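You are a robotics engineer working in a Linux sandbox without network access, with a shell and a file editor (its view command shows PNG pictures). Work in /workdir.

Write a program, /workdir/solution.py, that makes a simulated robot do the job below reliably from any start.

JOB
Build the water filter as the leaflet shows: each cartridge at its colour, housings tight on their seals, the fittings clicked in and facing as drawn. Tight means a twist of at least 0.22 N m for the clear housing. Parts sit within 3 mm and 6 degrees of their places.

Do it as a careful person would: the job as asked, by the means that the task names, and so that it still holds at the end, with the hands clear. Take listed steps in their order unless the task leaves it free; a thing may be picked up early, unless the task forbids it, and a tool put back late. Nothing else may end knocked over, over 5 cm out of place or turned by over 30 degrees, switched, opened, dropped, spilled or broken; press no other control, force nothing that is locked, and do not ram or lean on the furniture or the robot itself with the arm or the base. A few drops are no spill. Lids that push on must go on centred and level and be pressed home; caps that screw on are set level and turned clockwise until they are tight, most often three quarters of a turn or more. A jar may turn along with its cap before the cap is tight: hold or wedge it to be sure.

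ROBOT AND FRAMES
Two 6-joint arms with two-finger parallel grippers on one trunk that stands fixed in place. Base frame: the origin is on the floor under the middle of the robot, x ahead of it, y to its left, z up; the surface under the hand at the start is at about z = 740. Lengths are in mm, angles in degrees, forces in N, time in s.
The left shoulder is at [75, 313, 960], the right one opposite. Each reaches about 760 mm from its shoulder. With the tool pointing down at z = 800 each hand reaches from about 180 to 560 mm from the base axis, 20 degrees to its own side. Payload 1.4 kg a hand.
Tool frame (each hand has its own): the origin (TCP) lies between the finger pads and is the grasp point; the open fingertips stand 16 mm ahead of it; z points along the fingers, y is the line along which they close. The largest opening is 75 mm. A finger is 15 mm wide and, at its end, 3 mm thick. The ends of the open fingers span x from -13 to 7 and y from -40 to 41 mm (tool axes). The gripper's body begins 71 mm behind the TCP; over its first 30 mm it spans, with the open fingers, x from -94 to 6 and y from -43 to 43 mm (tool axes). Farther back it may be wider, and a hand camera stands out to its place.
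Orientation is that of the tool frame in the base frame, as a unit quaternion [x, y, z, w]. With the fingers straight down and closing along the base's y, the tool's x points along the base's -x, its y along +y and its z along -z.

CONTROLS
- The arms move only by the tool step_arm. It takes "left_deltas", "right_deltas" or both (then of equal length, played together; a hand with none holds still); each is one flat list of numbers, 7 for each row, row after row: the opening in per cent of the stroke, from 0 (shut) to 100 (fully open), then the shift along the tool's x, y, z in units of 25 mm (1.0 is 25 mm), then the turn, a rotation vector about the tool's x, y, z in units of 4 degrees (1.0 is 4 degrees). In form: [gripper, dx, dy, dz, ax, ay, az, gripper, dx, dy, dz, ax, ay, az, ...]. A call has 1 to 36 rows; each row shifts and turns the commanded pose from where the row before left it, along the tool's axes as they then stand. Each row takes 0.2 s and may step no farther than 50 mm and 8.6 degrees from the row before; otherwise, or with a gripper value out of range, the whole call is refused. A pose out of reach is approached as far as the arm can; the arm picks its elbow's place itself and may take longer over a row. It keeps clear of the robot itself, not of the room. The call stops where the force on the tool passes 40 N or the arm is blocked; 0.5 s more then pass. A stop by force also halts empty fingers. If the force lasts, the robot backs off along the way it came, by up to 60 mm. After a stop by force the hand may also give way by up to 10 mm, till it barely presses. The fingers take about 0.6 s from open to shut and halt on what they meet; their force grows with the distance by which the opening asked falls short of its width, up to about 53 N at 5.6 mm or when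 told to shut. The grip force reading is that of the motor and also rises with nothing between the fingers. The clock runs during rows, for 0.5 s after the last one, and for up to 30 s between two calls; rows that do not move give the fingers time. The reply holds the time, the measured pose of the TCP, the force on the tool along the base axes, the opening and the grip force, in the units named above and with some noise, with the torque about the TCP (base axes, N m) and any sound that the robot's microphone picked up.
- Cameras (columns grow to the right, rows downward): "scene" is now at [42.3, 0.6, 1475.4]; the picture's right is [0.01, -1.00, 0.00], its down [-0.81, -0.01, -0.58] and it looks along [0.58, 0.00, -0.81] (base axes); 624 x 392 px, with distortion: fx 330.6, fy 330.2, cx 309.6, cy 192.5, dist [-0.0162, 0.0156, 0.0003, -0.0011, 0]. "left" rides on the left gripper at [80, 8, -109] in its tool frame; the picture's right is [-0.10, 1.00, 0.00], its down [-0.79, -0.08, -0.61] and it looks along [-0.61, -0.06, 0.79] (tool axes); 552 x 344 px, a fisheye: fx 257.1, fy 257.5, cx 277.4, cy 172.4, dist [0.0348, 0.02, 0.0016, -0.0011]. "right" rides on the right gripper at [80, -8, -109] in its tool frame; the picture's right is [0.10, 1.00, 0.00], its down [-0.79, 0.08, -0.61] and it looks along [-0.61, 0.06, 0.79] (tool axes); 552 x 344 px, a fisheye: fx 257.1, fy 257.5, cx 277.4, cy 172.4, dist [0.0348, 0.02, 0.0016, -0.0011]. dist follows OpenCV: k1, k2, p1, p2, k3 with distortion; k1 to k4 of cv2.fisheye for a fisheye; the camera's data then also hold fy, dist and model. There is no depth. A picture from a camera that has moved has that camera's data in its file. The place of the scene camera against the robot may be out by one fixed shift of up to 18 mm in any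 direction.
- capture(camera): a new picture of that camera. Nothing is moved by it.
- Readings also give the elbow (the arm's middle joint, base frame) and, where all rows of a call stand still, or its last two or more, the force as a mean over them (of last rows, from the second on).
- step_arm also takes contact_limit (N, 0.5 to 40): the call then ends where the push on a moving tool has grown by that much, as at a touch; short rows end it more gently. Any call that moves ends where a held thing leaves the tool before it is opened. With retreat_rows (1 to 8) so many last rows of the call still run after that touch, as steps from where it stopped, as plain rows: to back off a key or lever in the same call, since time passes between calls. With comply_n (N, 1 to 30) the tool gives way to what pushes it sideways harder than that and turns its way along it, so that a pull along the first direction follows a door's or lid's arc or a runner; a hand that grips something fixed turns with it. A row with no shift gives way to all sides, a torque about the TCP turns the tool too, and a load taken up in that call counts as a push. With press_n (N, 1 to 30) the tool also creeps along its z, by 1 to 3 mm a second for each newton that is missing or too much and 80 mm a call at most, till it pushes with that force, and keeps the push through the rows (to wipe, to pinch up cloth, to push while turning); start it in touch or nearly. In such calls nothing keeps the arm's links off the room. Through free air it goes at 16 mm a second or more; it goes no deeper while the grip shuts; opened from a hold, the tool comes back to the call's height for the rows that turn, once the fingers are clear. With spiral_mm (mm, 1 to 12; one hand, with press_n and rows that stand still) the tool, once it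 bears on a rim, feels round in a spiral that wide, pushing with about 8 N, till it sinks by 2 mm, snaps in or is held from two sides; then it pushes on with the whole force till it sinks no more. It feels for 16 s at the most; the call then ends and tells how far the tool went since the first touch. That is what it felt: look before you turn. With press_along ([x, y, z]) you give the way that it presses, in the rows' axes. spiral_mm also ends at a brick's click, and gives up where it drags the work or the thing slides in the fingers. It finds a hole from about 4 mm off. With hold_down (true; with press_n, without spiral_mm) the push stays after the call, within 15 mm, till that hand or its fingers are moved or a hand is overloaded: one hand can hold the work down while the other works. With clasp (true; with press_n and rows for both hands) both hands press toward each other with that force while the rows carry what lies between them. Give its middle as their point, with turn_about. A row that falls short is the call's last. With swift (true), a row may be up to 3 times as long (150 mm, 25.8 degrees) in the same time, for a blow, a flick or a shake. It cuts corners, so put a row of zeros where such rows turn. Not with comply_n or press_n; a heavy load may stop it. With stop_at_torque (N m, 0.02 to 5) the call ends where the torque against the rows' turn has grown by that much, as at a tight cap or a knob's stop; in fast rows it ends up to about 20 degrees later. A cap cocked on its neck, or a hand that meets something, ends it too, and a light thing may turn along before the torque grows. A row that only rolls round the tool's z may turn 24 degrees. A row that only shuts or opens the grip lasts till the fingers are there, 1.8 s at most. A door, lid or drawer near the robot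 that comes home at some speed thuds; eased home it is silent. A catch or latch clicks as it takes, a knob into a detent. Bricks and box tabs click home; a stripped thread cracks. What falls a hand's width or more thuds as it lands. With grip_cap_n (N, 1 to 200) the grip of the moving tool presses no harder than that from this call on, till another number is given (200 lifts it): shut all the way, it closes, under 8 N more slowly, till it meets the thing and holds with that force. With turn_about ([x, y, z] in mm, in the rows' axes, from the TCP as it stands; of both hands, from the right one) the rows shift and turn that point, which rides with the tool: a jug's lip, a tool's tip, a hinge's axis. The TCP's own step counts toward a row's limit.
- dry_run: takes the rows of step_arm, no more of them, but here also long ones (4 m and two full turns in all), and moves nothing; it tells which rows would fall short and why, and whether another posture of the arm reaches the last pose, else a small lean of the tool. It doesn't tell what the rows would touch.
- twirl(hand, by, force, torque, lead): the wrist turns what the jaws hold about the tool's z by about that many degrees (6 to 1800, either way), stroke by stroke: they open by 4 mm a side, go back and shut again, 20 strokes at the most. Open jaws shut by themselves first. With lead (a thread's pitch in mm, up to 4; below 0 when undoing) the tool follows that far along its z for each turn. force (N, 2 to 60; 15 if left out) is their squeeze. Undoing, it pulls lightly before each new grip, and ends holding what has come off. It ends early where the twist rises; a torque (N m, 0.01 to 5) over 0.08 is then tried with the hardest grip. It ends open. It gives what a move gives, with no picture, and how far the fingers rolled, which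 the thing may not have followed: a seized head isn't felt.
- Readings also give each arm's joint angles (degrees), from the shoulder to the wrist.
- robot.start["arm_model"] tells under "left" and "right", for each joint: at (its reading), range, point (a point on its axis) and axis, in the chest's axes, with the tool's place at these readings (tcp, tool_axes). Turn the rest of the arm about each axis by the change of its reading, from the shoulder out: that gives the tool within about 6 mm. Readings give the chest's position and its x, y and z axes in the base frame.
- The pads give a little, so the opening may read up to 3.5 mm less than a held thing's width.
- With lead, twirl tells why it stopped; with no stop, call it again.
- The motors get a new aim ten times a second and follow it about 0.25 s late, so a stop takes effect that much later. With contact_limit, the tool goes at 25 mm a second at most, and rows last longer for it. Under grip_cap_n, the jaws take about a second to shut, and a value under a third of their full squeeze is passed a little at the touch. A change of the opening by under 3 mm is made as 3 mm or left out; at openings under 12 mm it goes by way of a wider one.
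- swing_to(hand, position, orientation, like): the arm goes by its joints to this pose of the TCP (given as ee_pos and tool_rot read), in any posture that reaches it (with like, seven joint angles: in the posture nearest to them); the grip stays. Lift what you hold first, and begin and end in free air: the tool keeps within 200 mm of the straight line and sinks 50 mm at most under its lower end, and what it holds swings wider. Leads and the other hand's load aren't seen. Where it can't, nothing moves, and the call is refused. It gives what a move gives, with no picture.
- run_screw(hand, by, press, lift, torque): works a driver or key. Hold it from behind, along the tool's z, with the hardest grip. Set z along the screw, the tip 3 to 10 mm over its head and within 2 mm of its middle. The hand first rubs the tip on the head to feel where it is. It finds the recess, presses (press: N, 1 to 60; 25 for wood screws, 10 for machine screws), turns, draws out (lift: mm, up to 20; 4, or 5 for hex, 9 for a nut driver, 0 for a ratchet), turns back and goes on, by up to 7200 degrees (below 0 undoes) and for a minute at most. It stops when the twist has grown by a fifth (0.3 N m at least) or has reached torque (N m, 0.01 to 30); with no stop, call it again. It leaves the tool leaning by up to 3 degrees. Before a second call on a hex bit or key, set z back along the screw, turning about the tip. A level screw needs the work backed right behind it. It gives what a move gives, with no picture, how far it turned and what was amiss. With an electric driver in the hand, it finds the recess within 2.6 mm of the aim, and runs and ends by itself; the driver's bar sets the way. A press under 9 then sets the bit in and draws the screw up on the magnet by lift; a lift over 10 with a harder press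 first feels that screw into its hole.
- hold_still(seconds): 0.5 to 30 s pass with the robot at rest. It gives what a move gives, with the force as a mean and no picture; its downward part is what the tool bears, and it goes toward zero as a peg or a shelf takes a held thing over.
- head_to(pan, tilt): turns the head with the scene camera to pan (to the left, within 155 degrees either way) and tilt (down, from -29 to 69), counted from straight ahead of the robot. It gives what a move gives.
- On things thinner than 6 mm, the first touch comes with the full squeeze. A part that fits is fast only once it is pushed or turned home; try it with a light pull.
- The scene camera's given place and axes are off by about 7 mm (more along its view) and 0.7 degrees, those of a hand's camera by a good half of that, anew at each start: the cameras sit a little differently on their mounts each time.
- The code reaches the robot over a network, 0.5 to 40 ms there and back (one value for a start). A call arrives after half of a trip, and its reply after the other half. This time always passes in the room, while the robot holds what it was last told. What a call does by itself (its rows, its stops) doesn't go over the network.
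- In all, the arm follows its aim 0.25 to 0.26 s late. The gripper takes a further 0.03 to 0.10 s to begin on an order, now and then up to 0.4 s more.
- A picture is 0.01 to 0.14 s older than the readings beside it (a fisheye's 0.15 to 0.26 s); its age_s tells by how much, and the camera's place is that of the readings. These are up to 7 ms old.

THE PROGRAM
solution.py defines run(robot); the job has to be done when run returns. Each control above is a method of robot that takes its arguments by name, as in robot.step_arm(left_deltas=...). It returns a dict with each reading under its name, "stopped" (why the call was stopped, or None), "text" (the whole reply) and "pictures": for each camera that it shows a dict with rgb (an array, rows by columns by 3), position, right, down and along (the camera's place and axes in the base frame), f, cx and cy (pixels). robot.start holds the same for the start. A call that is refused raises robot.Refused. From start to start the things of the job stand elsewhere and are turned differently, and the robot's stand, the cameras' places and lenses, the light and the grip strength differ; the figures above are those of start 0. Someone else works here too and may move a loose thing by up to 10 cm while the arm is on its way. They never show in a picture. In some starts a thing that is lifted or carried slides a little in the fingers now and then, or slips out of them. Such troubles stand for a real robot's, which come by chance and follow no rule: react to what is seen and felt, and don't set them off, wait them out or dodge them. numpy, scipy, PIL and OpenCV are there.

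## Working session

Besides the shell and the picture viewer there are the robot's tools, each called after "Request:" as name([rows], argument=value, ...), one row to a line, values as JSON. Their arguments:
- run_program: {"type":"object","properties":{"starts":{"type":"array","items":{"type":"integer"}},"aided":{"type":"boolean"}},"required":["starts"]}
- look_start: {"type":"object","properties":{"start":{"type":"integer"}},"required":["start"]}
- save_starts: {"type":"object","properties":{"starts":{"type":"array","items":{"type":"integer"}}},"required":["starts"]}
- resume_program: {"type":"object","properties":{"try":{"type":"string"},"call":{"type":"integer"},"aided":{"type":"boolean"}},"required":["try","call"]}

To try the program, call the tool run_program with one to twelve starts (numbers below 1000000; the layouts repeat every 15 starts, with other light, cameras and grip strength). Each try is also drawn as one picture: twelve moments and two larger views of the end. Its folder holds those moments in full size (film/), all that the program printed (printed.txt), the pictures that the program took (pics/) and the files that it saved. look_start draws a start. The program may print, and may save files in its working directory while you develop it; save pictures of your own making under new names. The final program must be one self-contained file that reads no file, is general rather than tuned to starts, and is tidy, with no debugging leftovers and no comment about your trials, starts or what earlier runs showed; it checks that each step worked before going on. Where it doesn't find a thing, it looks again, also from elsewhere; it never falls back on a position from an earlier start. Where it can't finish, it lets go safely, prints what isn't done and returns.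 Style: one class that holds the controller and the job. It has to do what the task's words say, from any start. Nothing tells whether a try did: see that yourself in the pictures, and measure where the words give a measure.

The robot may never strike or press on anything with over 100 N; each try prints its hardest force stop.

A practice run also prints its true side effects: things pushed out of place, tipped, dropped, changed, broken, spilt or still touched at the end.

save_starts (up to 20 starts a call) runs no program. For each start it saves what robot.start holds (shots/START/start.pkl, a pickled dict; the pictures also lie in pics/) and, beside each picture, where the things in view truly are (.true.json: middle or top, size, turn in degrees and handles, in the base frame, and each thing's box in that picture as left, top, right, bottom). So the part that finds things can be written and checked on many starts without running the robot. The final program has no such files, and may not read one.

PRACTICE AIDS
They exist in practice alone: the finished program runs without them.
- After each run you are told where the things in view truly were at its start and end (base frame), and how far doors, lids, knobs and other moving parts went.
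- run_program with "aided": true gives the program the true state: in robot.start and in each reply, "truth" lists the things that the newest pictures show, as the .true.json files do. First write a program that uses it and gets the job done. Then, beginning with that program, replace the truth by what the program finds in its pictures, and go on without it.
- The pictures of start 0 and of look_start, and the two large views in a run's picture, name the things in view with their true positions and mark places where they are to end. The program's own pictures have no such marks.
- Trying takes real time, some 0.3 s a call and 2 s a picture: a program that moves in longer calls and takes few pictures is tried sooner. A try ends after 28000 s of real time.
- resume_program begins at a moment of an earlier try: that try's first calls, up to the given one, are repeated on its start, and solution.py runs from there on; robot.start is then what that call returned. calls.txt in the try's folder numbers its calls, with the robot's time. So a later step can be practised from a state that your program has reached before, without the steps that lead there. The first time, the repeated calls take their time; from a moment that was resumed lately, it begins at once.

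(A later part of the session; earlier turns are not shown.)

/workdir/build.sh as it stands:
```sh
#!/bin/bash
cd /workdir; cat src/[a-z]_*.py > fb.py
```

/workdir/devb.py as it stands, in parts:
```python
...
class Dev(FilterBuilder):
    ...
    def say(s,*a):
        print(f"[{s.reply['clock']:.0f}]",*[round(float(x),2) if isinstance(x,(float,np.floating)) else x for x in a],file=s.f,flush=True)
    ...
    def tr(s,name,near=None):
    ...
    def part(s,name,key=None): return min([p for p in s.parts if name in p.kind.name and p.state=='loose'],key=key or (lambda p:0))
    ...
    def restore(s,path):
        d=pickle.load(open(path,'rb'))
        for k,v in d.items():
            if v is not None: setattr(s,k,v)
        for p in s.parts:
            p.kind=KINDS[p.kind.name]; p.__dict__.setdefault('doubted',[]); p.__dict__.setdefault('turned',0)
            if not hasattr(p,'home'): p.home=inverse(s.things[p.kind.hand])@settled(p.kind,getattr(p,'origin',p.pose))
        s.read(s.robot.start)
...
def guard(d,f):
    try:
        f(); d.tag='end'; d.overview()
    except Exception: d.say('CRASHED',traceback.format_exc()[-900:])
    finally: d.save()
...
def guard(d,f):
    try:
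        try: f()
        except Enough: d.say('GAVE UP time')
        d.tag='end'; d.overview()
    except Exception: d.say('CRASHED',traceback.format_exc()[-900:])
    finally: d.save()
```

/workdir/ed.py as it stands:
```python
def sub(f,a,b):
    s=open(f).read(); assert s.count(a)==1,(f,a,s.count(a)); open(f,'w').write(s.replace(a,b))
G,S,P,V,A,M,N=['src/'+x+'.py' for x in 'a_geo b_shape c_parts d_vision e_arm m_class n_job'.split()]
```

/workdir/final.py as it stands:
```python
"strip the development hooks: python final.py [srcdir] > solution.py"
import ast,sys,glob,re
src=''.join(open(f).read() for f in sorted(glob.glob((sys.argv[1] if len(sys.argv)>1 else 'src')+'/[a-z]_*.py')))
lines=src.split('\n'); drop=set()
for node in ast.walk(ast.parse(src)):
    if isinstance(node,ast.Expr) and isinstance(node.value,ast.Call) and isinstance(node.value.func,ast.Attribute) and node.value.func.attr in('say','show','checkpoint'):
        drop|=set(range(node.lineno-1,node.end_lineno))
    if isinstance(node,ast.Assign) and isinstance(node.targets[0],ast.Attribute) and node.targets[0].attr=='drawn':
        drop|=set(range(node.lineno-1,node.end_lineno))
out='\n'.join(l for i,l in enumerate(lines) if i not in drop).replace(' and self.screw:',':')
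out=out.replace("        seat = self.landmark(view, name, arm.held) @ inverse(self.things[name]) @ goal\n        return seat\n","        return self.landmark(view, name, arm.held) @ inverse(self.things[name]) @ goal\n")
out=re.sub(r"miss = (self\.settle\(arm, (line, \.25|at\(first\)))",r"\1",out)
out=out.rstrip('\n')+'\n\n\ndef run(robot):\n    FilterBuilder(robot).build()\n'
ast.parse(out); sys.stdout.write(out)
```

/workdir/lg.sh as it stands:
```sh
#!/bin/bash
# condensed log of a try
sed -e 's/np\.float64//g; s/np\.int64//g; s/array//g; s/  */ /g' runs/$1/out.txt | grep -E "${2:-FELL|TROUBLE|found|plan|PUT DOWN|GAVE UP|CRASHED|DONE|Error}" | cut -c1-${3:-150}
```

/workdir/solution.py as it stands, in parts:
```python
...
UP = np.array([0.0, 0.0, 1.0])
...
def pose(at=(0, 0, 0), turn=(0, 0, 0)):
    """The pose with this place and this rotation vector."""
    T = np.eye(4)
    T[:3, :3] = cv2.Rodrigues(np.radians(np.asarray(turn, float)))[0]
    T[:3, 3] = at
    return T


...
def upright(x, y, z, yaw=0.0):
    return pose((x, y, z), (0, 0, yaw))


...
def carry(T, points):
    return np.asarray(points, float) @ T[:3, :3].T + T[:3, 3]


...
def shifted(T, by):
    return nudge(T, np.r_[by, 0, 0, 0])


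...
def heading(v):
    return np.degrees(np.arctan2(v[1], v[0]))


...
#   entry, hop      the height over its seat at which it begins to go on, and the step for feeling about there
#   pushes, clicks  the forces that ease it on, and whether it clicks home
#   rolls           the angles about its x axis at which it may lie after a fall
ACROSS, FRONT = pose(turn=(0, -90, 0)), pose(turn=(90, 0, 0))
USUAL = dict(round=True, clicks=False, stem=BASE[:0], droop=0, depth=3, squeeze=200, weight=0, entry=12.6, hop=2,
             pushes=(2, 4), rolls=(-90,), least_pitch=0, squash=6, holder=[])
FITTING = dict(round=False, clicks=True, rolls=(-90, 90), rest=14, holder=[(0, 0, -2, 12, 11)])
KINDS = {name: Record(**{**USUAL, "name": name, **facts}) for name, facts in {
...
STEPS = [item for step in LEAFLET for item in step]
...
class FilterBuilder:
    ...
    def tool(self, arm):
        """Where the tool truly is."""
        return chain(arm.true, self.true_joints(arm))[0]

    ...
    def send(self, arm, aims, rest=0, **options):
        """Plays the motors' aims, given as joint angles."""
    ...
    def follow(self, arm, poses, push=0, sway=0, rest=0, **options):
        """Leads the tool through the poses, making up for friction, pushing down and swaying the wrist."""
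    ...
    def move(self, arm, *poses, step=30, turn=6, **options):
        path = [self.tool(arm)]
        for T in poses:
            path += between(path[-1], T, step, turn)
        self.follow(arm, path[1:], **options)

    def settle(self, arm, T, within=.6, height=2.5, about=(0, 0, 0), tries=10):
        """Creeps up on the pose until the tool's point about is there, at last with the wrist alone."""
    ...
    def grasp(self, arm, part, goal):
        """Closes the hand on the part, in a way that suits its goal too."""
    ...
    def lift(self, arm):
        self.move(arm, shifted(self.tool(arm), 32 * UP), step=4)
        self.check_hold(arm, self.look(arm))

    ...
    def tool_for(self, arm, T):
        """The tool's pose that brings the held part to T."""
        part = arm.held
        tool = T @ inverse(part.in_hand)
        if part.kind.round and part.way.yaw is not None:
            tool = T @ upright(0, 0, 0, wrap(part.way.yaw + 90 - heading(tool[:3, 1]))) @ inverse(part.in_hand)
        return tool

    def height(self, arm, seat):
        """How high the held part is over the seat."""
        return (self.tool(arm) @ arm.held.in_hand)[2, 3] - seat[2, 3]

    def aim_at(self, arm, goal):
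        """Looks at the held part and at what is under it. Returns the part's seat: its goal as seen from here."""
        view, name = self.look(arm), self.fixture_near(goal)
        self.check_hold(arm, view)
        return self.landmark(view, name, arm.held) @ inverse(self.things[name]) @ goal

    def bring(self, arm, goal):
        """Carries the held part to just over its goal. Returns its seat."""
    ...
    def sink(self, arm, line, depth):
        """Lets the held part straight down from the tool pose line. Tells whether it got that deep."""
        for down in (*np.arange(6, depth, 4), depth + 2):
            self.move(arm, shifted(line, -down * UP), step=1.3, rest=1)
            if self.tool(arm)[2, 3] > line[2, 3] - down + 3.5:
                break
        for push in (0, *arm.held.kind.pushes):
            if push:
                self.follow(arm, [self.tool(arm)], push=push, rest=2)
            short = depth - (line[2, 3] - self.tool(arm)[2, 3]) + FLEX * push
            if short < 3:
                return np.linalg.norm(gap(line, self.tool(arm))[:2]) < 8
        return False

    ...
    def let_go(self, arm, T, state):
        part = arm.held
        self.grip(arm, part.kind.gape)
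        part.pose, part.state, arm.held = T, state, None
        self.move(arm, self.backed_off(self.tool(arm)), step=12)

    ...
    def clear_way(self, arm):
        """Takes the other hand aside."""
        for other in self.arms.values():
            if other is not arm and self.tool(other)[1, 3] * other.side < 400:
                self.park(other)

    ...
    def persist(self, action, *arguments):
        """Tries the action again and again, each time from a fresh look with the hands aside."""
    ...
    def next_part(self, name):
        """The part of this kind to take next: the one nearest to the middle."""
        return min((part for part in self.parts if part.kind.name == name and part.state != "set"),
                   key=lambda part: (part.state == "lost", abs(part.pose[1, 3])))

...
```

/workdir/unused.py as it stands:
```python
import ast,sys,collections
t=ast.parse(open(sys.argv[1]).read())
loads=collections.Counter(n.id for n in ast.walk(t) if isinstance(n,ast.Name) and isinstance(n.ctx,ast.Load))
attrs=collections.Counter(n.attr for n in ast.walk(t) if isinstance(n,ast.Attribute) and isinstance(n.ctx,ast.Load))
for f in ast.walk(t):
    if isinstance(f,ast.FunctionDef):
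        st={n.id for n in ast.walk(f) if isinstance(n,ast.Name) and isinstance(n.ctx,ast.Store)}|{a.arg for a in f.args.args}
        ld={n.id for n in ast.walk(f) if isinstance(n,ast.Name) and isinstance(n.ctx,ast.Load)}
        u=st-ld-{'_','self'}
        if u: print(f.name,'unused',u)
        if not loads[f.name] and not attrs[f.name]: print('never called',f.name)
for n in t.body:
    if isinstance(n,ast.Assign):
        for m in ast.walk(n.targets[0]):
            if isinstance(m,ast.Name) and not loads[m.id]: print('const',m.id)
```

```bash
cd /workdir; python - <<'EOF'
from ed import *
sub(N,"""        for push in (0, *arm.held.kind.pushes):
            if push:
                self.follow(arm, [self.tool(arm)], push=push, rest=2)
""","""        for push in (0, *arm.held.kind.pushes):
            if push:
                self.follow(arm, [self.tool(arm)] * 7, push=push, sway=arm.held.kind.sway * (push > 2), rest=1)
""")
sub(P,"""#   pushes, clicks  the forces that ease it on, and whether it clicks home
""","""#   pushes, sway    the forces that ease it on, and how far the wrist rocks meanwhile
#   clicks          whether it clicks home
""")
sub(P,"""pushes=(2, 4), rolls=(-90,), least_pitch=0, squash=6, holder=[])
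FITTING = dict(round=False, clicks=True, rolls=(-90, 90), rest=14, holder=[(0, 0, -2, 12, 11)])""",
"""pushes=(2, 4), sway=0, rolls=(-90,), least_pitch=0, squash=6, holder=[])
FITTING = dict(round=False, clicks=True, pushes=(2, 4, 6, 6, 8), sway=1, rolls=(-90, 90), rest=14,
               holder=[(0, 0, -2, 12, 11)])""")
EOF
./build.sh
cat > tmp/elb.py <<'EOF'
import sys; sys.path.insert(0,'/workdir')
from devb import *
def exp(d,k,variants):
    self=d; d.heard=''; name,place=STEPS[k]; part=d.next_part(name); arm=d.arms[part.kind.hand]; goal=d.things['base']@pose(place)
    d.clear_way(arm); d.grasp(arm,part,goal); d.lift(arm)
    kind, seat = arm.held.kind, self.bring(arm, goal)
    axes = upright(0, 0, 0, heading(self.tool(arm)[:3, 2])); keep=kind.pushes,kind.sway
    for hop in [(0,0),(.5,0),(-.5,0),(0,.5),(0,-.5),(1,0),(-1,0),(0,1),(0,-1)]:
      for v,(kind.pushes,kind.sway) in enumerate(variants):
        if 'snap' in self.heard: break
        line = self.tool_for(arm, shifted(seat, carry(axes, (*np.multiply(hop, kind.hop), kind.entry + 3))))
        self.move(arm, line, step=4)
        miss = self.settle(arm, line, .25 * kind.hop, 2, arm.held.in_hand[:3, 3])
        self.say("over", hop, miss, self.height(arm, seat) - kind.entry, self.tr(kind.name))
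        r=self.sink(arm,line,min(kind.entry, 14) + 3)
        self.say('RESULT',name,hop,v,r,self.tr(kind.name))
        if 'snap' in self.heard: break
        self.send(arm, [arm.joints])
        self.move(arm, shifted(self.tool(arm), (kind.entry + 7 - self.height(arm, seat)) * UP), step=3)
        seat = self.aim_at(arm, goal)
    kind.pushes,kind.sway=keep
    if 'snap' in self.heard: d.let_go(arm,goal,'set')
    d.persist(d.install,part,pose(place))
def all_(d):
    V=(((2,4),0),((2,4,6,6,8),1))
    exp(d,9,V); d.heard=''; d.persist(d.install,d.next_part('elbow'),pose(STEPS[10][1]))
    exp(d,12,V); exp(d,11,(((2,4,7,10),0),((2,4,6,6,8),1)))
def run(robot):
    d=Dev(robot); d.restore('/workdir/runs/053_start78/ck_s9.pkl'); guard(d,lambda:all_(d))
EOF
cp tmp/elb.py solution.py
```

```text
(no output)
```

Request:
resume_program(try="053_start78", call=662, aided=true)

```text
start 78: the program ran to its end; ended at 2120 s after 990 calls; force stops 0; side effects: none; picture: runs/055_start78/film.png
truly, at the start (base frame, mm): filter base middle [476.0, 0.0, 770.0], turned -95.0 degrees; red seal middle [352.0, 439.0, 762.0], turned -93.0 degrees; sediment cartridge middle [532.0, 346.0, 802.0], turned -93.0 degrees; red seal middle [348.0, 355.0, 762.0], turned -93.0 degrees; carbon cartridge middle [528.0, 262.0, 802.0], turned -93.0 degrees; red seal middle [344.0, 271.0, 762.0], turned -93.0 degrees; mineral cartridge middle [536.0, 430.0, 802.0], turned -93.0 degrees; clear housing middle [514.0, -261.0, 819.0], turned -94.0 degrees; clear housing middle [509.0, -344.0, 819.0], turned -94.0 degrees; clear housing middle [504.0, -428.0, 819.0], turned -94.0 degrees; inlet elbow middle [443.0, 409.0, 776.0], turned -93.0 degrees; pressure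 gauge middle [438.0, 300.0, 787.0], turned -93.0 degrees; swan-neck spout middle [391.0, -306.0, 827.0], turned -94.0 degrees; tap wheel middle [385.0, -407.0, 764.0], turned -94.0 degrees; housing board middle [449.0, -341.0, 754.0], turned -94.0 degrees; cartridge board middle [440.0, 350.0, 754.0], turned -93.0 degrees
truly, at the end (base frame, mm): filter base middle [476.0, 0.0, 770.0], turned -95.0 degrees; red seal middle [483.0, 85.0, 774.0], turned -146.0 degrees; sediment cartridge middle [483.0, 85.0, 836.0], turned -126.0 degrees; red seal middle [476.0, 0.0, 774.0], turned -147.0 degrees; carbon cartridge middle [476.0, 0.0, 836.0], turned -124.0 degrees; red seal middle [469.0, -85.0, 774.0], turned -114.0 degrees; mineral cartridge middle [468.0, -85.0, 836.0], turned -151.0 degrees; clear housing middle [483.0, 85.0, 843.0], turned -31.0 degrees; clear housing middle [476.0, 0.0, 843.0], turned -12.0 degrees; clear housing middle [468.0, -84.0, 843.0], turned -58.0 degrees; inlet elbow middle [521.0, 165.0, 796.0], turned -95.0 degrees; pressure gauge middle [462.0, 162.0, 807.0], turned -95.0 degrees; swan-neck spout middle [490.0, -188.0, 848.0], turned -94.0 degrees; tap wheel middle [434.0, -157.0, 799.0], turned -96.0 degrees; housing board middle [449.0, -341.0, 754.0], turned -94.0 degrees; cartridge board middle [440.0, 350.0, 754.0], turned -93.0 degrees
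```

```bash
cd /workdir; cp tmp/final053.py solution.py; ./lg.sh 055_start78 "RESULT|CRASH|Error|TROUBLE|DONE|SLID|HEARD"
```

```text
[1034] RESULT spout (0, 0) 0 True [([186.1, 30.3, 109.0], 0, 0)]
[1051] RESULT spout (0, 0) 1 True [([186.1, 30.3, 109.0], 1, 0)]
[1066] RESULT spout (0.5, 0) 0 True [([186.1, 30.3, 109.0], 1, 1)]
[1079] RESULT spout (0.5, 0) 1 True [([186.1, 30.3, 109.0], 0, 1)]
[1091] RESULT spout (-0.5, 0) 0 True [([186.1, 30.3, 109.0], 0, 1)]
[1103] RESULT spout (-0.5, 0) 1 True [([186.1, 30.3, 109.0], 0, 1)]
[1117] RESULT spout (0, 0.5) 0 True [([185.1, 30.2, 109.0], 0, 1)]
[1131] RESULT spout (0, 0.5) 1 True [([186.1, 30.3, 109.0], 0, 1)]
[1148] RESULT spout (0, -0.5) 0 True [([186.1, 30.3, 109.0], 0, 1)]
[1168] RESULT spout (0, -0.5) 1 True [([186.1, 30.3, 109.0], 0, 1)]
[1188] RESULT spout (1, 0) 0 False [([187.7, 34.5, 122.0], 0, 1)]
[1203] RESULT spout (1, 0) 1 True [([185.0, 31.2, 109.0], 0, 2)]
[1217] RESULT spout (-1, 0) 0 True [([186.2, 29.3, 109.0], 0, 1)]
[1235] RESULT spout (-1, 0) 1 False [([182.3, 28.0, 122.0], 0, 1)]
[1250] RESULT spout (0, 1) 0 True [([185.1, 30.2, 109.0], 1, 1)]
[1267] RESULT spout (0, 1) 1 True [([185.1, 30.2, 109.0], 0, 1)]
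[1286] RESULT spout (0, -1) 0 True [([186.1, 30.3, 109.0], 0, 2)]
[1299] RESULT spout (0, -1) 1 True [([187.1, 30.4, 109.0], 1, 1)]
[1327] HEARD snap
[1327] SLID spout [-7.3 1.5 -3.9] 0 tool [ 488. -189. 883.] 63.8
[1332] DONE spout [([186.1, 30.3, 108.0], 0, 1)] snap
[1383] HEARD snap
[1388] DONE elbow [([-168.3, 30.4, 56.0], 0, 0)] snap
[1424] RESULT gauge (0, 0) 0 True [([-160.3, -27.1, 68.0], 1, 0)]
[1443] RESULT gauge (0, 0) 1 True [([-160.3, -27.1, 68.0], 1, 0)]
[1456] RESULT gauge (0.5, 0) 0 True [([-160.3, -27.1, 68.0], 1, 0)]
[1470] RESULT gauge (0.5, 0) 1 True [([-160.3, -27.1, 68.0], 1, 0)]
[1483] RESULT gauge (-0.5, 0) 0 True [([-160.3, -27.1, 68.0], 1, 0)]
[1500] RESULT gauge (-0.5, 0) 1 True [([-160.3, -27.1, 68.0], 1, 0)]
[1518] RESULT gauge (0, 0.5) 0 True [([-160.3, -27.1, 68.0], 1, 0)]
[1534] RESULT gauge (0, 0.5) 1 True [([-160.3, -27.1, 68.0], 1, 0)]
[1547] RESULT gauge (0, -0.5) 0 True [([-160.3, -27.1, 68.0], 1, 0)]
[1559] RESULT gauge (0, -0.5) 1 True [([-160.3, -27.1, 68.0], 1, 0)]
[1571] RESULT gauge (1, 0) 0 True [([-160.3, -27.1, 68.0], 2, 0)]
[1587] RESULT gauge (1, 0) 1 True [([-160.3, -27.1, 68.0], 1, 0)]
[1600] RESULT gauge (-1, 0) 0 True [([-160.3, -27.1, 68.0], 1, 0)]
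[1615] RESULT gauge (-1, 0) 1 True [([-160.3, -27.1, 68.0], 1, 0)]
[1630] RESULT gauge (0, 1) 0 True [([-160.3, -27.1, 68.0], 1, 0)]
[1643] RESULT gauge (0, 1) 1 True [([-160.3, -27.1, 68.0], 1, 0)]
[1660] RESULT gauge (0, -1) 0 False [([-160.3, -27.1, 75.0], 2, 1)]
[1675] RESULT gauge (0, -1) 1 True [([-160.3, -27.1, 68.0], 1, 1)]
[1708] HEARD snap
[1712] DONE gauge [([-160.2, -28.1, 67.0], 0, 0)] snap
[1757] RESULT wheel (0, 0) 0 True [([159.1, -28.2, 60.0], 1, 0)]
[1769] RESULT wheel (0, 0) 1 True [([160.1, -28.2, 60.0], 1, 1)]
[1786] RESULT wheel (0.5, 0) 0 True [([160.2, -29.2, 60.0], 1, 1)]
[1804] RESULT wheel (0.5, 0) 1 True [([160.2, -29.2, 60.0], 0, 0)]
[1819] RESULT wheel (-0.5, 0) 0 True [([159.1, -28.2, 60.0], 1, 0)]
[1838] RESULT wheel (-0.5, 0) 1 True [([160.1, -28.2, 60.0], 1, 0)]
[1849] RESULT wheel (0, 0.5) 0 True [([159.1, -28.2, 60.0], 1, 0)]
[1876] RESULT wheel (0, 0.5) 1 True [([160.1, -28.2, 60.0], 0, 0)]
[1888] RESULT wheel (0, -0.5) 0 True [([160.1, -28.2, 60.0], 1, 0)]
[1898] RESULT wheel (0, -0.5) 1 True [([160.1, -28.2, 60.0], 1, 0)]
[1914] RESULT wheel (1, 0) 0 False [([160.6, -23.1, 71.0], 1, 0)]
[1940] RESULT wheel (1, 0) 1 True [([160.1, -28.2, 60.0], 1, -1)]
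[1966] RESULT wheel (-1, 0) 0 False [([160.2, -29.2, 60.0], 0, -1)]
[1983] RESULT wheel (-1, 0) 1 True [([159.1, -28.2, 60.0], 1, 0)]
[2010] RESULT wheel (0, 1) 0 False [([160.2, -29.2, 60.0], 1, -1)]
[2038] RESULT wheel (0, 1) 1 False [([160.1, -28.2, 63.0], 1, -2)]
[2059] RESULT wheel (0, -1) 0 False [([160.2, -29.2, 65.0], 0, -1)]
[2086] RESULT wheel (0, -1) 1 False [([165.4, -31.7, 71.0], 2, -2)]
[2115] HEARD snap
[2120] DONE wheel [([160.1, -28.2, 59.0], 0, -1)] snap
```

```bash
cd /workdir; ./build.sh; cp -r src tmp/src_056; python final.py > solution.py; cp solution.py tmp/final056.py; awk 'length>120' solution.py; python unused.py solution.py; diff tmp/final053.py solution.py; timeout 400 python mock.py 13 2>&1 | tail -5; uptime
```

```text
never called __init__
253c253,254
< #   pushes, clicks  the forces that ease it on, and whether it clicks home
---
> #   pushes, sway    the forces that ease it on, and how far the wrist rocks meanwhile
> #   clicks          whether it clicks home
257,258c258,260
<              pushes=(2, 4), rolls=(-90,), least_pitch=0, squash=6, holder=[])
< FITTING = dict(round=False, clicks=True, rolls=(-90, 90), rest=14, holder=[(0, 0, -2, 12, 11)])
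---
>              pushes=(2, 4), sway=0, rolls=(-90,), least_pitch=0, squash=6, holder=[])
> FITTING = dict(round=False, clicks=True, pushes=(2, 4, 6, 6, 8), sway=1, rolls=(-90, 90), rest=14,
>                holder=[(0, 0, -2, 12, 11)])
1399c1401
<                 self.follow(arm, [self.tool(arm)], push=push, rest=2)
---
>                 self.follow(arm, [self.tool(arm)] * 7, push=push, sway=arm.held.kind.sway * (push > 2), rest=1)
DONE spout [] snapsnap
DONE elbow [] snapsnap
DONE wheel [] snap
DONE gauge [] snap
clock 884.8000000000011 710
 23:10:33 up 18:17,  0 users,  load average: 0.41, 0.14, 0.03
```

Request:
run_program(starts=[124,125,126,127,128,129,130,131,132,133,134,135], aided=false)

```text
start 124: the program ran to its end; ended at 1279 s after 943 calls; force stops 0; side effects: none; picture: runs/056_start124/film.png
truly, at the start (base frame, mm): filter base middle [534.0, 9.0, 770.0], turned -96.0 degrees; red seal middle [377.0, 437.0, 762.0], turned -94.0 degrees; sediment cartridge middle [555.0, 342.0, 802.0], turned -94.0 degrees; red seal middle [371.0, 354.0, 762.0], turned -94.0 degrees; carbon cartridge middle [549.0, 258.0, 802.0], turned -94.0 degrees; red seal middle [366.0, 270.0, 762.0], turned -94.0 degrees; mineral cartridge middle [560.0, 425.0, 802.0], turned -94.0 degrees; clear housing middle [529.0, -271.0, 819.0], turned -88.0 degrees; clear housing middle [532.0, -355.0, 819.0], turned -88.0 degrees; clear housing middle [535.0, -439.0, 819.0], turned -88.0 degrees; inlet elbow middle [467.0, 406.0, 776.0], turned -94.0 degrees; pressure gauge middle [460.0, 298.0, 787.0], turned -94.0 degrees; swan-neck spout middle [411.0, -328.0, 827.0], turned -88.0 degrees; tap wheel middle [415.0, -429.0, 764.0], turned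 -88.0 degrees; cartridge board middle [463.0, 348.0, 754.0], turned -94.0 degrees; housing board middle [472.0, -357.0, 754.0], turned -88.0 degrees
truly, at the end (base frame, mm): filter base middle [533.0, 9.0, 770.0], turned -96.0 degrees; red seal middle [542.0, 94.0, 774.0], turned -146.0 degrees; sediment cartridge middle [542.0, 94.0, 836.0], turned -122.0 degrees; red seal middle [534.0, 9.0, 774.0], turned -135.0 degrees; carbon cartridge middle [533.0, 9.0, 836.0], turned -117.0 degrees; red seal middle [525.0, -76.0, 774.0], turned -112.0 degrees; mineral cartridge middle [524.0, -75.0, 836.0], turned -147.0 degrees; clear housing middle [542.0, 94.0, 843.0], turned -21.0 degrees; clear housing middle [533.0, 9.0, 843.0], turned 4.0 degrees; clear housing middle [525.0, -76.0, 843.0], turned -54.0 degrees; inlet elbow middle [580.0, 174.0, 796.0], turned -97.0 degrees; pressure gauge middle [522.0, 171.0, 807.0], turned -96.0 degrees; swan-neck spout middle [545.0, -179.0, 848.0], turned -94.0 degrees; tap wheel middle [490.0, -147.0, 799.0], turned -96.0 degrees; cartridge board middle [463.0, 348.0, 754.0], turned -94.0 degrees; housing board middle [472.0, -357.0, 754.0], turned -88.0 degrees

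start 125: the program ran to its end; ended at 1247 s after 901 calls; force stops 0; side effects: none; picture: runs/056_start125/film.png
truly, at the start (base frame, mm): filter base middle [526.0, 1.0, 770.0], turned -88.0 degrees; red seal middle [365.0, 425.0, 762.0], turned -93.0 degrees; sediment cartridge middle [544.0, 332.0, 802.0], turned -93.0 degrees; red seal middle [361.0, 341.0, 762.0], turned -93.0 degrees; carbon cartridge middle [541.0, 248.0, 802.0], turned -93.0 degrees; red seal middle [357.0, 257.0, 762.0], turned -93.0 degrees; mineral cartridge middle [548.0, 416.0, 802.0], turned -93.0 degrees; clear housing middle [530.0, -250.0, 819.0], turned -92.0 degrees; clear housing middle [527.0, -334.0, 819.0], turned -92.0 degrees; clear housing middle [524.0, -418.0, 819.0], turned -92.0 degrees; inlet elbow middle [455.0, 395.0, 776.0], turned -93.0 degrees; pressure gauge middle [450.0, 287.0, 787.0], turned -93.0 degrees; swan-neck spout middle [408.0, -298.0, 827.0], turned -92.0 degrees; tap wheel middle [405.0, -399.0, 764.0], turned -92.0 degrees; housing board middle [467.0, -332.0, 754.0], turned -92.0 degrees; cartridge board middle [453.0, 337.0, 754.0], turned -93.0 degrees
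truly, at the end (base frame, mm): filter base middle [525.0, 0.0, 770.0], turned -88.0 degrees; red seal middle [522.0, 85.0, 774.0], turned -140.0 degrees; sediment cartridge middle [521.0, 85.0, 836.0], turned -132.0 degrees; red seal middle [525.0, 0.0, 774.0], turned -133.0 degrees; carbon cartridge middle [524.0, 0.0, 836.0], turned -119.0 degrees; red seal middle [528.0, -85.0, 774.0], turned -99.0 degrees; mineral cartridge middle [528.0, -84.0, 836.0], turned -146.0 degrees; clear housing middle [521.0, 85.0, 843.0], turned -56.0 degrees; clear housing middle [525.0, 0.0, 843.0], turned -43.0 degrees; clear housing middle [528.0, -84.0, 843.0], turned -62.0 degrees; inlet elbow middle [548.0, 170.0, 796.0], turned -87.0 degrees; pressure gauge middle [490.0, 159.0, 807.0], turned -87.0 degrees; swan-neck spout middle [562.0, -184.0, 848.0], turned -88.0 degrees; tap wheel middle [503.0, -161.0, 799.0], turned -88.0 degrees; cartridge board middle [453.0, 337.0, 754.0], turned -93.0 degrees; housing board middle [467.0, -332.0, 754.0], turned -92.0 degrees

start 126: the program ran to its end; ended at 1283 s after 914 calls; force stops 1, the hardest at 40 N; side effects: none; picture: runs/056_start126/film.png
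truly, at the start (base frame, mm): filter base middle [513.0, 3.0, 770.0], turned -88.0 degrees; red seal middle [336.0, 416.0, 762.0], turned -89.0 degrees; sediment cartridge middle [521.0, 334.0, 802.0], turned -89.0 degrees; red seal middle [337.0, 332.0, 762.0], turned -89.0 degrees; carbon cartridge middle [521.0, 250.0, 802.0], turned -89.0 degrees; red seal middle [337.0, 248.0, 762.0], turned -89.0 degrees; mineral cartridge middle [520.0, 418.0, 802.0], turned -89.0 degrees; clear housing middle [518.0, -253.0, 819.0], turned -92.0 degrees; clear housing middle [515.0, -337.0, 819.0], turned -92.0 degrees; clear housing middle [512.0, -421.0, 819.0], turned -92.0 degrees; inlet elbow middle [428.0, 391.0, 776.0], turned -89.0 degrees; pressure gauge middle [429.0, 283.0, 787.0], turned -89.0 degrees; swan-neck spout middle [396.0, -301.0, 827.0], turned -92.0 degrees; tap wheel middle [393.0, -402.0, 764.0], turned -92.0 degrees; cartridge board middle [429.0, 333.0, 754.0], turned -89.0 degrees; housing board middle [455.0, -335.0, 754.0], turned -92.0 degrees
truly, at the end (base frame, mm): filter base middle [512.0, 3.0, 770.0], turned -87.0 degrees; red seal middle [509.0, 88.0, 774.0], turned -145.0 degrees; sediment cartridge middle [508.0, 88.0, 836.0], turned -121.0 degrees; red seal middle [512.0, 2.0, 774.0], turned -154.0 degrees; carbon cartridge middle [512.0, 3.0, 836.0], turned -116.0 degrees; red seal middle [516.0, -82.0, 774.0], turned -83.0 degrees; mineral cartridge middle [515.0, -82.0, 836.0], turned -143.0 degrees; clear housing middle [508.0, 88.0, 843.0], turned -57.0 degrees; clear housing middle [512.0, 3.0, 843.0], turned -37.0 degrees; clear housing middle [516.0, -82.0, 843.0], turned -61.0 degrees; inlet elbow middle [535.0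, 173.0, 796.0], turned -88.0 degrees; pressure gauge middle [477.0, 162.0, 807.0], turned -88.0 degrees; swan-neck spout middle [551.0, -181.0, 848.0], turned -87.0 degrees; tap wheel middle [491.0, -158.0, 799.0], turned -87.0 degrees; cartridge board middle [429.0, 333.0, 754.0], turned -89.0 degrees; housing board middle [455.0, -335.0, 754.0], turned -92.0 degrees
Setback at 130 s: stopped in row 1 (left hand): the force on the tool passed its limit at 40 N (the readings are from after the stop); the commanded pose is now the measured one.

start 127: the program ran to its end; ended at 1316 s after 951 calls; force stops 0; side effects: none; picture: runs/056_start127/film.png
truly, at the start (base frame, mm): filter base middle [513.0, 5.0, 770.0], turned -84.0 degrees; red seal middle [355.0, 423.0, 762.0], turned -87.0 degrees; sediment cartridge middle [543.0, 349.0, 802.0], turned -87.0 degrees; red seal middle [360.0, 339.0, 762.0], turned -87.0 degrees; carbon cartridge middle [548.0, 265.0, 802.0], turned -87.0 degrees; red seal middle [364.0, 256.0, 762.0], turned -87.0 degrees; mineral cartridge middle [539.0, 433.0, 802.0], turned -87.0 degrees; clear housing middle [535.0, -257.0, 819.0], turned -92.0 degrees; clear housing middle [532.0, -341.0, 819.0], turned -92.0 degrees; clear housing middle [529.0, -425.0, 819.0], turned -92.0 degrees; inlet elbow middle [448.0, 403.0, 776.0], turned -87.0 degrees; pressure gauge middle [454.0, 294.0, 787.0], turned -87.0 degrees; swan-neck spout middle [413.0, -306.0, 827.0], turned -92.0 degrees; tap wheel middle [409.0, -407.0, 764.0], turned -92.0 degrees; cartridge board middle [451.0, 344.0, 754.0], turned -87.0 degrees; housing board middle [472.0, -339.0, 754.0], turned -92.0 degrees
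truly, at the end (base frame, mm): filter base middle [514.0, 5.0, 770.0], turned -84.0 degrees; red seal middle [505.0, 89.0, 774.0], turned -135.0 degrees; sediment cartridge middle [505.0, 89.0, 836.0], turned -121.0 degrees; red seal middle [514.0, 5.0, 774.0], turned -128.0 degrees; carbon cartridge middle [513.0, 5.0, 836.0], turned -113.0 degrees; red seal middle [522.0, -79.0, 774.0], turned -113.0 degrees; mineral cartridge middle [522.0, -80.0, 836.0], turned -143.0 degrees; clear housing middle [505.0, 89.0, 843.0], turned -70.0 degrees; clear housing middle [514.0, 5.0, 843.0], turned -36.0 degrees; clear housing middle [522.0, -80.0, 843.0], turned -60.0 degrees; inlet elbow middle [527.0, 175.0, 796.0], turned -85.0 degrees; pressure gauge middle [470.0, 161.0, 807.0], turned -85.0 degrees; swan-neck spout middle [562.0, -177.0, 848.0], turned -83.0 degrees; tap wheel middle [502.0, -157.0, 799.0], turned -84.0 degrees; cartridge board middle [452.0, 344.0, 754.0], turned -87.0 degrees; housing board middle [472.0, -339.0, 754.0], turned -92.0 degrees

start 128: the program ran to its end; ended at 1352 s after 958 calls; force stops 0; side effects: none; picture: runs/056_start128/film.png
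truly, at the start (base frame, mm): filter base middle [477.0, 24.0, 770.0], turned -94.0 degrees; red seal middle [373.0, 439.0, 762.0], turned -90.0 degrees; sediment cartridge middle [557.0, 355.0, 802.0], turned -90.0 degrees; red seal middle [373.0, 355.0, 762.0], turned -90.0 degrees; carbon cartridge middle [557.0, 271.0, 802.0], turned -90.0 degrees; red seal middle [373.0, 271.0, 762.0], turned -90.0 degrees; mineral cartridge middle [557.0, 439.0, 802.0], turned -90.0 degrees; clear housing middle [507.0, -241.0, 819.0], turned -94.0 degrees; clear housing middle [502.0, -325.0, 819.0], turned -94.0 degrees; clear housing middle [496.0, -408.0, 819.0], turned -94.0 degrees; inlet elbow middle [465.0, 414.0, 776.0], turned -90.0 degrees; pressure gauge middle [465.0, 305.0, 787.0], turned -90.0 degrees; swan-neck spout middle [384.0, -286.0, 827.0], turned -94.0 degrees; tap wheel middle [378.0, -387.0, 764.0], turned -94.0 degrees; housing board middle [442.0, -321.0, 754.0], turned -94.0 degrees; cartridge board middle [465.0, 355.0, 754.0], turned -90.0 degrees
truly, at the end (base frame, mm): filter base middle [477.0, 24.0, 770.0], turned -94.0 degrees; red seal middle [483.0, 109.0, 774.0], turned -139.0 degrees; sediment cartridge middle [483.0, 109.0, 836.0], turned -121.0 degrees; red seal middle [477.0, 24.0, 774.0], turned -134.0 degrees; carbon cartridge middle [477.0, 24.0, 836.0], turned -119.0 degrees; red seal middle [472.0, -61.0, 774.0], turned -126.0 degrees; mineral cartridge middle [472.0, -62.0, 836.0], turned -148.0 degrees; clear housing middle [483.0, 109.0, 843.0], turned -31.0 degrees; clear housing middle [477.0, 24.0, 843.0], turned -4.0 degrees; clear housing middle [472.0, -61.0, 843.0], turned -56.0 degrees; inlet elbow middle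 [518.0, 190.0, 796.0], turned -95.0 degrees; pressure gauge middle [459.0, 185.0, 807.0], turned -94.0 degrees; swan-neck spout middle [496.0, -164.0, 848.0], turned -93.0 degrees; tap wheel middle [439.0, -134.0, 799.0], turned -94.0 degrees; housing board middle [442.0, -321.0, 754.0], turned -94.0 degrees; cartridge board middle [465.0, 355.0, 754.0], turned -90.0 degrees
Setback at 234 s: stopped in row 8 (left hand): the held thing left the tool; the commanded pose is now the measured one.

start 129: the program ran to its end; ended at 1263 s after 903 calls; force stops 0; side effects: none; picture: runs/056_start129/film.png
truly, at the start (base frame, mm): filter base middle [491.0, 8.0, 770.0], turned -87.0 degrees; red seal middle [344.0, 433.0, 762.0], turned -90.0 degrees; sediment cartridge middle [527.0, 348.0, 802.0], turned -90.0 degrees; red seal middle [343.0, 349.0, 762.0], turned -90.0 degrees; carbon cartridge middle [527.0, 264.0, 802.0], turned -90.0 degrees; red seal middle [343.0, 265.0, 762.0], turned -90.0 degrees; mineral cartridge middle [528.0, 432.0, 802.0], turned -90.0 degrees; clear housing middle [521.0, -272.0, 819.0], turned -97.0 degrees; clear housing middle [512.0, -356.0, 819.0], turned -97.0 degrees; clear housing middle [502.0, -439.0, 819.0], turned -97.0 degrees; inlet elbow middle [436.0, 407.0, 776.0], turned -90.0 degrees; pressure gauge middle [435.0, 298.0, 787.0], turned -90.0 degrees; swan-neck spout middle [396.0, -311.0, 827.0], turned -97.0 degrees; tap wheel middle [385.0, -411.0, 764.0], turned -97.0 degrees; housing board middle [452.0, -349.0, 754.0], turned -97.0 degrees; cartridge board middle [435.0, 348.0, 754.0], turned -90.0 degrees
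truly, at the end (base frame, mm): filter base middle [490.0, 8.0, 770.0], turned -87.0 degrees; red seal middle [486.0, 93.0, 774.0], turned -142.0 degrees; sediment cartridge middle [485.0, 93.0, 836.0], turned -122.0 degrees; red seal middle [490.0, 8.0, 774.0], turned -135.0 degrees; carbon cartridge middle [490.0, 8.0, 836.0], turned -120.0 degrees; red seal middle [496.0, -77.0, 774.0], turned -99.0 degrees; mineral cartridge middle [496.0, -77.0, 836.0], turned -148.0 degrees; clear housing middle [485.0, 93.0, 843.0], turned -16.0 degrees; clear housing middle [490.0, 8.0, 843.0], turned 5.0 degrees; clear housing middle [495.0, -77.0, 843.0], turned -61.0 degrees; inlet elbow middle [510.0, 178.0, 796.0], turned -87.0 degrees; pressure gauge middle [453.0, 166.0, 807.0], turned -87.0 degrees; swan-neck spout middle [531.0, -176.0, 848.0], turned -87.0 degrees; tap wheel middle [472.0, -153.0, 799.0], turned -86.0 degrees; cartridge board middle [435.0, 348.0, 754.0], turned -90.0 degrees; housing board middle [452.0, -349.0, 754.0], turned -97.0 degrees

start 130: the program ran to its end; ended at 1280 s after 919 calls; force stops 0; side effects: none; picture: runs/056_start130/film.png
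truly, at the start (base frame, mm): filter base middle [486.0, 23.0, 770.0], turned -96.0 degrees; red seal middle [373.0, 439.0, 762.0], turned -90.0 degrees; sediment cartridge middle [557.0, 355.0, 802.0], turned -90.0 degrees; red seal middle [373.0, 355.0, 762.0], turned -90.0 degrees; carbon cartridge middle [557.0, 271.0, 802.0], turned -90.0 degrees; red seal middle [373.0, 271.0, 762.0], turned -90.0 degrees; mineral cartridge middle [557.0, 439.0, 802.0], turned -90.0 degrees; clear housing middle [517.0, -248.0, 819.0], turned -96.0 degrees; clear housing middle [509.0, -331.0, 819.0], turned -96.0 degrees; clear housing middle [500.0, -415.0, 819.0], turned -96.0 degrees; inlet elbow middle [465.0, 413.0, 776.0], turned -90.0 degrees; pressure gauge middle [465.0, 305.0, 787.0], turned -90.0 degrees; swan-neck spout middle [392.0, -289.0, 827.0], turned -96.0 degrees; tap wheel middle [382.0, -389.0, 764.0], turned -96.0 degrees; cartridge board middle [465.0, 355.0, 754.0], turned -90.0 degrees; housing board middle [449.0, -325.0, 754.0], turned -96.0 degrees
truly, at the end (base frame, mm): filter base middle [486.0, 23.0, 770.0], turned -96.0 degrees; red seal middle [494.0, 108.0, 774.0], turned -138.0 degrees; sediment cartridge middle [495.0, 108.0, 836.0], turned -121.0 degrees; red seal middle [486.0, 23.0, 774.0], turned -134.0 degrees; carbon cartridge middle [485.0, 22.0, 836.0], turned -120.0 degrees; red seal middle [476.0, -62.0, 774.0], turned -125.0 degrees; mineral cartridge middle [476.0, -61.0, 836.0], turned -147.0 degrees; clear housing middle [495.0, 107.0, 843.0], turned -36.0 degrees; clear housing middle [486.0, 23.0, 843.0], turned -7.0 degrees; clear housing middle [476.0, -62.0, 843.0], turned -61.0 degrees; inlet elbow middle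 [534.0, 187.0, 796.0], turned -97.0 degrees; pressure gauge middle [475.0, 185.0, 807.0], turned -96.0 degrees; swan-neck spout middle [496.0, -165.0, 848.0], turned -95.0 degrees; tap wheel middle [440.0, -133.0, 799.0], turned -96.0 degrees; cartridge board middle [465.0, 355.0, 754.0], turned -90.0 degrees; housing board middle [449.0, -325.0, 754.0], turned -96.0 degrees
Setback at 444 s: the housing does not go all the way down.

start 131: the program ran to its end; ended at 1276 s after 910 calls; force stops 0; side effects: none; picture: runs/056_start131/film.png
truly, at the start (base frame, mm): filter base middle [506.0, -2.0, 770.0], turned -85.0 degrees; red seal middle [347.0, 444.0, 762.0], turned -95.0 degrees; sediment cartridge middle [523.0, 345.0, 802.0], turned -95.0 degrees; red seal middle [340.0, 360.0, 762.0], turned -95.0 degrees; carbon cartridge middle [516.0, 261.0, 802.0], turned -95.0 degrees; red seal middle [333.0, 277.0, 762.0], turned -95.0 degrees; mineral cartridge middle [530.0, 429.0, 802.0], turned -95.0 degrees; clear housing middle [506.0, -259.0, 819.0], turned -85.0 degrees; clear housing middle [513.0, -342.0, 819.0], turned -85.0 degrees; clear housing middle [520.0, -426.0, 819.0], turned -85.0 degrees; inlet elbow middle [436.0, 411.0, 776.0], turned -95.0 degrees; pressure gauge middle [427.0, 303.0, 787.0], turned -95.0 degrees; swan-neck spout middle [391.0, -321.0, 827.0], turned -85.0 degrees; tap wheel middle [399.0, -422.0, 764.0], turned -85.0 degrees; housing board middle [453.0, -347.0, 754.0], turned -85.0 degrees; cartridge board middle [431.0, 353.0, 754.0], turned -95.0 degrees
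truly, at the end (base frame, mm): filter base middle [505.0, -2.0, 770.0], turned -85.0 degrees; red seal middle [497.0, 83.0, 774.0], turned -150.0 degrees; sediment cartridge middle [498.0, 83.0, 836.0], turned -128.0 degrees; red seal middle [505.0, -2.0, 774.0], turned -142.0 degrees; carbon cartridge middle [506.0, -3.0, 836.0], turned -125.0 degrees; red seal middle [513.0, -87.0, 774.0], turned -92.0 degrees; mineral cartridge middle [512.0, -87.0, 836.0], turned -145.0 degrees; clear housing middle [498.0, 82.0, 843.0], turned -24.0 degrees; clear housing middle [505.0, -2.0, 843.0], turned -35.0 degrees; clear housing middle [512.0, -87.0, 843.0], turned -60.0 degrees; inlet elbow middle [521.0, 168.0, 796.0], turned -86.0 degrees; pressure gauge middle [464.0, 155.0, 807.0], turned -85.0 degrees; swan-neck spout middle [551.0, -185.0, 848.0], turned -85.0 degrees; tap wheel middle [491.0, -164.0, 799.0], turned -85.0 degrees; cartridge board middle [431.0, 352.0, 754.0], turned -95.0 degrees; housing board middle [453.0, -347.0, 754.0], turned -85.0 degrees

start 132: the program ran to its end; ended at 1258 s after 903 calls; force stops 0; side effects: none; picture: runs/056_start132/film.png
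truly, at the start (base frame, mm): filter base middle [502.0, 4.0, 770.0], turned -87.0 degrees; red seal middle [368.0, 432.0, 762.0], turned -89.0 degrees; sediment cartridge middle [554.0, 351.0, 802.0], turned -89.0 degrees; red seal middle [370.0, 348.0, 762.0], turned -89.0 degrees; carbon cartridge middle [555.0, 267.0, 802.0], turned -89.0 degrees; red seal middle [371.0, 264.0, 762.0], turned -89.0 degrees; mineral cartridge middle [552.0, 435.0, 802.0], turned -89.0 degrees; clear housing middle [515.0, -263.0, 819.0], turned -91.0 degrees; clear housing middle [514.0, -347.0, 819.0], turned -91.0 degrees; clear housing middle [513.0, -431.0, 819.0], turned -91.0 degrees; inlet elbow middle [461.0, 408.0, 776.0], turned -89.0 degrees; pressure gauge middle [462.0, 300.0, 787.0], turned -89.0 degrees; swan-neck spout middle [394.0, -314.0, 827.0], turned -91.0 degrees; tap wheel middle [393.0, -415.0, 764.0], turned -91.0 degrees; cartridge board middle [462.0, 350.0, 754.0], turned -89.0 degrees; housing board middle [454.0, -346.0, 754.0], turned -91.0 degrees
truly, at the end (base frame, mm): filter base middle [502.0, 4.0, 770.0], turned -87.0 degrees; red seal middle [497.0, 89.0, 774.0], turned -139.0 degrees; sediment cartridge middle [496.0, 89.0, 836.0], turned -130.0 degrees; red seal middle [502.0, 4.0, 774.0], turned -134.0 degrees; carbon cartridge middle [502.0, 4.0, 836.0], turned -119.0 degrees; red seal middle [507.0, -81.0, 774.0], turned -116.0 degrees; mineral cartridge middle [507.0, -81.0, 836.0], turned -146.0 degrees; clear housing middle [497.0, 89.0, 843.0], turned -24.0 degrees; clear housing middle [502.0, 4.0, 843.0], turned -44.0 degrees; clear housing middle [506.0, -81.0, 843.0], turned -58.0 degrees; inlet elbow middle [522.0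, 174.0, 796.0], turned -87.0 degrees; pressure gauge middle [465.0, 162.0, 807.0], turned -87.0 degrees; swan-neck spout middle [542.0, -180.0, 848.0], turned -86.0 degrees; tap wheel middle [483.0, -157.0, 799.0], turned -86.0 degrees; cartridge board middle [461.0, 350.0, 754.0], turned -89.0 degrees; housing board middle [454.0, -346.0, 754.0], turned -91.0 degrees

start 133: the program ran to its end; ended at 1282 s after 930 calls; force stops 0; side effects: none; picture: runs/056_start133/film.png
truly, at the start (base frame, mm): filter base middle [492.0, 52.0, 770.0], turned -86.0 degrees; red seal middle [345.0, 480.0, 762.0], turned -84.0 degrees; sediment cartridge middle [537.0, 414.0, 802.0], turned -84.0 degrees; red seal middle [354.0, 396.0, 762.0], turned -84.0 degrees; carbon cartridge middle [545.0, 331.0, 802.0], turned -84.0 degrees; red seal middle [362.0, 313.0, 762.0], turned -84.0 degrees; mineral cartridge middle [528.0, 498.0, 802.0], turned -84.0 degrees; clear housing middle [532.0, -215.0, 819.0], turned -89.0 degrees; clear housing middle [532.0, -299.0, 819.0], turned -89.0 degrees; clear housing middle [533.0, -383.0, 819.0], turned -89.0 degrees; inlet elbow middle [439.0, 464.0, 776.0], turned -84.0 degrees; pressure gauge middle [450.0, 356.0, 787.0], turned -84.0 degrees; swan-neck spout middle [412.0, -269.0, 827.0], turned -90.0 degrees; tap wheel middle [413.0, -370.0, 764.0], turned -89.0 degrees; cartridge board middle [445.0, 405.0, 754.0], turned -84.0 degrees; housing board middle [472.0, -299.0, 754.0], turned -89.0 degrees
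truly, at the end (base frame, mm): filter base middle [492.0, 52.0, 770.0], turned -86.0 degrees; red seal middle [486.0, 137.0, 774.0], turned -140.0 degrees; sediment cartridge middle [486.0, 136.0, 836.0], turned -120.0 degrees; red seal middle [492.0, 52.0, 774.0], turned -133.0 degrees; carbon cartridge middle [492.0, 52.0, 836.0], turned -118.0 degrees; red seal middle [499.0, -33.0, 774.0], turned -121.0 degrees; mineral cartridge middle [499.0, -32.0, 836.0], turned -146.0 degrees; clear housing middle [486.0, 137.0, 843.0], turned -21.0 degrees; clear housing middle [492.0, 52.0, 843.0], turned -4.0 degrees; clear housing middle [499.0, -33.0, 843.0], turned -54.0 degrees; inlet elbow middle [510.0, 222.0, 796.0], turned -87.0 degrees; pressure gauge middle [452.0, 209.0, 807.0], turned -85.0 degrees; swan-neck spout middle [537.0, -131.0, 848.0], turned -85.0 degrees; tap wheel middle [476.0, -110.0, 799.0], turned -85.0 degrees; cartridge board middle [445.0, 405.0, 754.0], turned -84.0 degrees; housing board middle [472.0, -299.0, 754.0], turned -89.0 degrees

start 134: the program ran to its end; ended at 1248 s after 889 calls; force stops 0; side effects: none; picture: runs/056_start134/film.png
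truly, at the start (base frame, mm): filter base middle [519.0, 27.0, 770.0], turned -91.0 degrees; red seal middle [373.0, 439.0, 762.0], turned -90.0 degrees; sediment cartridge middle [557.0, 355.0, 802.0], turned -90.0 degrees; red seal middle [373.0, 355.0, 762.0], turned -90.0 degrees; carbon cartridge middle [557.0, 271.0, 802.0], turned -90.0 degrees; red seal middle [373.0, 271.0, 762.0], turned -90.0 degrees; mineral cartridge middle [557.0, 439.0, 802.0], turned -90.0 degrees; clear housing middle [520.0, -266.0, 819.0], turned -91.0 degrees; clear housing middle [519.0, -350.0, 819.0], turned -91.0 degrees; clear housing middle [518.0, -434.0, 819.0], turned -91.0 degrees; inlet elbow middle [465.0, 413.0, 776.0], turned -90.0 degrees; pressure gauge middle [465.0, 305.0, 787.0], turned -90.0 degrees; swan-neck spout middle [399.0, -318.0, 827.0], turned -91.0 degrees; tap wheel middle [398.0, -419.0, 764.0], turned -91.0 degrees; housing board middle [459.0, -349.0, 754.0], turned -91.0 degrees; cartridge board middle [465.0, 355.0, 754.0], turned -90.0 degrees
truly, at the end (base frame, mm): filter base middle [519.0, 26.0, 770.0], turned -91.0 degrees; red seal middle [521.0, 112.0, 774.0], turned -136.0 degrees; sediment cartridge middle [521.0, 111.0, 836.0], turned -120.0 degrees; red seal middle [519.0, 26.0, 774.0], turned -131.0 degrees; carbon cartridge middle [519.0, 26.0, 836.0], turned -117.0 degrees; red seal middle [517.0, -59.0, 774.0], turned -121.0 degrees; mineral cartridge middle [517.0, -58.0, 836.0], turned -145.0 degrees; clear housing middle [521.0, 111.0, 843.0], turned -11.0 degrees; clear housing middle [519.0, 26.0, 843.0], turned -33.0 degrees; clear housing middle [517.0, -59.0, 843.0], turned -55.0 degrees; inlet elbow middle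 [553.0, 194.0, 796.0], turned -92.0 degrees; pressure gauge middle [494.0, 187.0, 807.0], turned -92.0 degrees; swan-neck spout middle [545.0, -160.0, 848.0], turned -91.0 degrees; tap wheel middle [487.0, -133.0, 799.0], turned -91.0 degrees; cartridge board middle [465.0, 355.0, 754.0], turned -90.0 degrees; housing board middle [459.0, -349.0, 754.0], turned -91.0 degrees

start 135: the program ran to its end; ended at 1224 s after 881 calls; force stops 0; side effects: none; picture: runs/056_start135/film.png
truly, at the start (base frame, mm): filter base middle [506.0, 53.0, 770.0], turned -78.0 degrees; red seal middle [373.0, 484.0, 762.0], turned -91.0 degrees; sediment cartridge middle [555.0, 396.0, 802.0], turned -91.0 degrees; red seal middle [371.0, 400.0, 762.0], turned -91.0 degrees; carbon cartridge middle [553.0, 312.0, 802.0], turned -91.0 degrees; red seal middle [369.0, 316.0, 762.0], turned -91.0 degrees; mineral cartridge middle [557.0, 480.0, 802.0], turned -91.0 degrees; clear housing middle [531.0, -213.0, 819.0], turned -94.0 degrees; clear housing middle [526.0, -296.0, 819.0], turned -94.0 degrees; clear housing middle [521.0, -380.0, 819.0], turned -94.0 degrees; inlet elbow middle [464.0, 457.0, 776.0], turned -91.0 degrees; pressure gauge middle [462.0, 348.0, 787.0], turned -91.0 degrees; swan-neck spout middle [408.0, -258.0, 827.0], turned -94.0 degrees; tap wheel middle [402.0, -359.0, 764.0], turned -94.0 degrees; housing board middle [466.0, -293.0, 754.0], turned -94.0 degrees; cartridge board middle [463.0, 398.0, 754.0], turned -91.0 degrees
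truly, at the end (base frame, mm): filter base middle [505.0, 53.0, 770.0], turned -78.0 degrees; red seal middle [487.0, 136.0, 774.0], turned -143.0 degrees; sediment cartridge middle [488.0, 136.0, 836.0], turned -123.0 degrees; red seal middle [505.0, 53.0, 774.0], turned -137.0 degrees; carbon cartridge middle [506.0, 53.0, 836.0], turned -122.0 degrees; red seal middle [523.0, -30.0, 774.0], turned -129.0 degrees; mineral cartridge middle [524.0, -30.0, 836.0], turned -140.0 degrees; clear housing middle [487.0, 136.0, 843.0], turned -39.0 degrees; clear housing middle [505.0, 53.0, 843.0], turned -23.0 degrees; clear housing middle [523.0, -30.0, 843.0], turned -61.0 degrees; inlet elbow middle [498.0, 224.0, 796.0], turned -77.0 degrees; pressure gauge middle [444.0, 203.0, 807.0], turned -78.0 degrees; swan-neck spout middle [574.0, -122.0, 848.0], turned -78.0 degrees; tap wheel middle [512.0, -109.0, 799.0], turned -78.0 degrees; cartridge board middle [463.0, 398.0, 754.0], turned -91.0 degrees; housing board middle [466.0, -293.0, 754.0], turned -94.0 degrees
```

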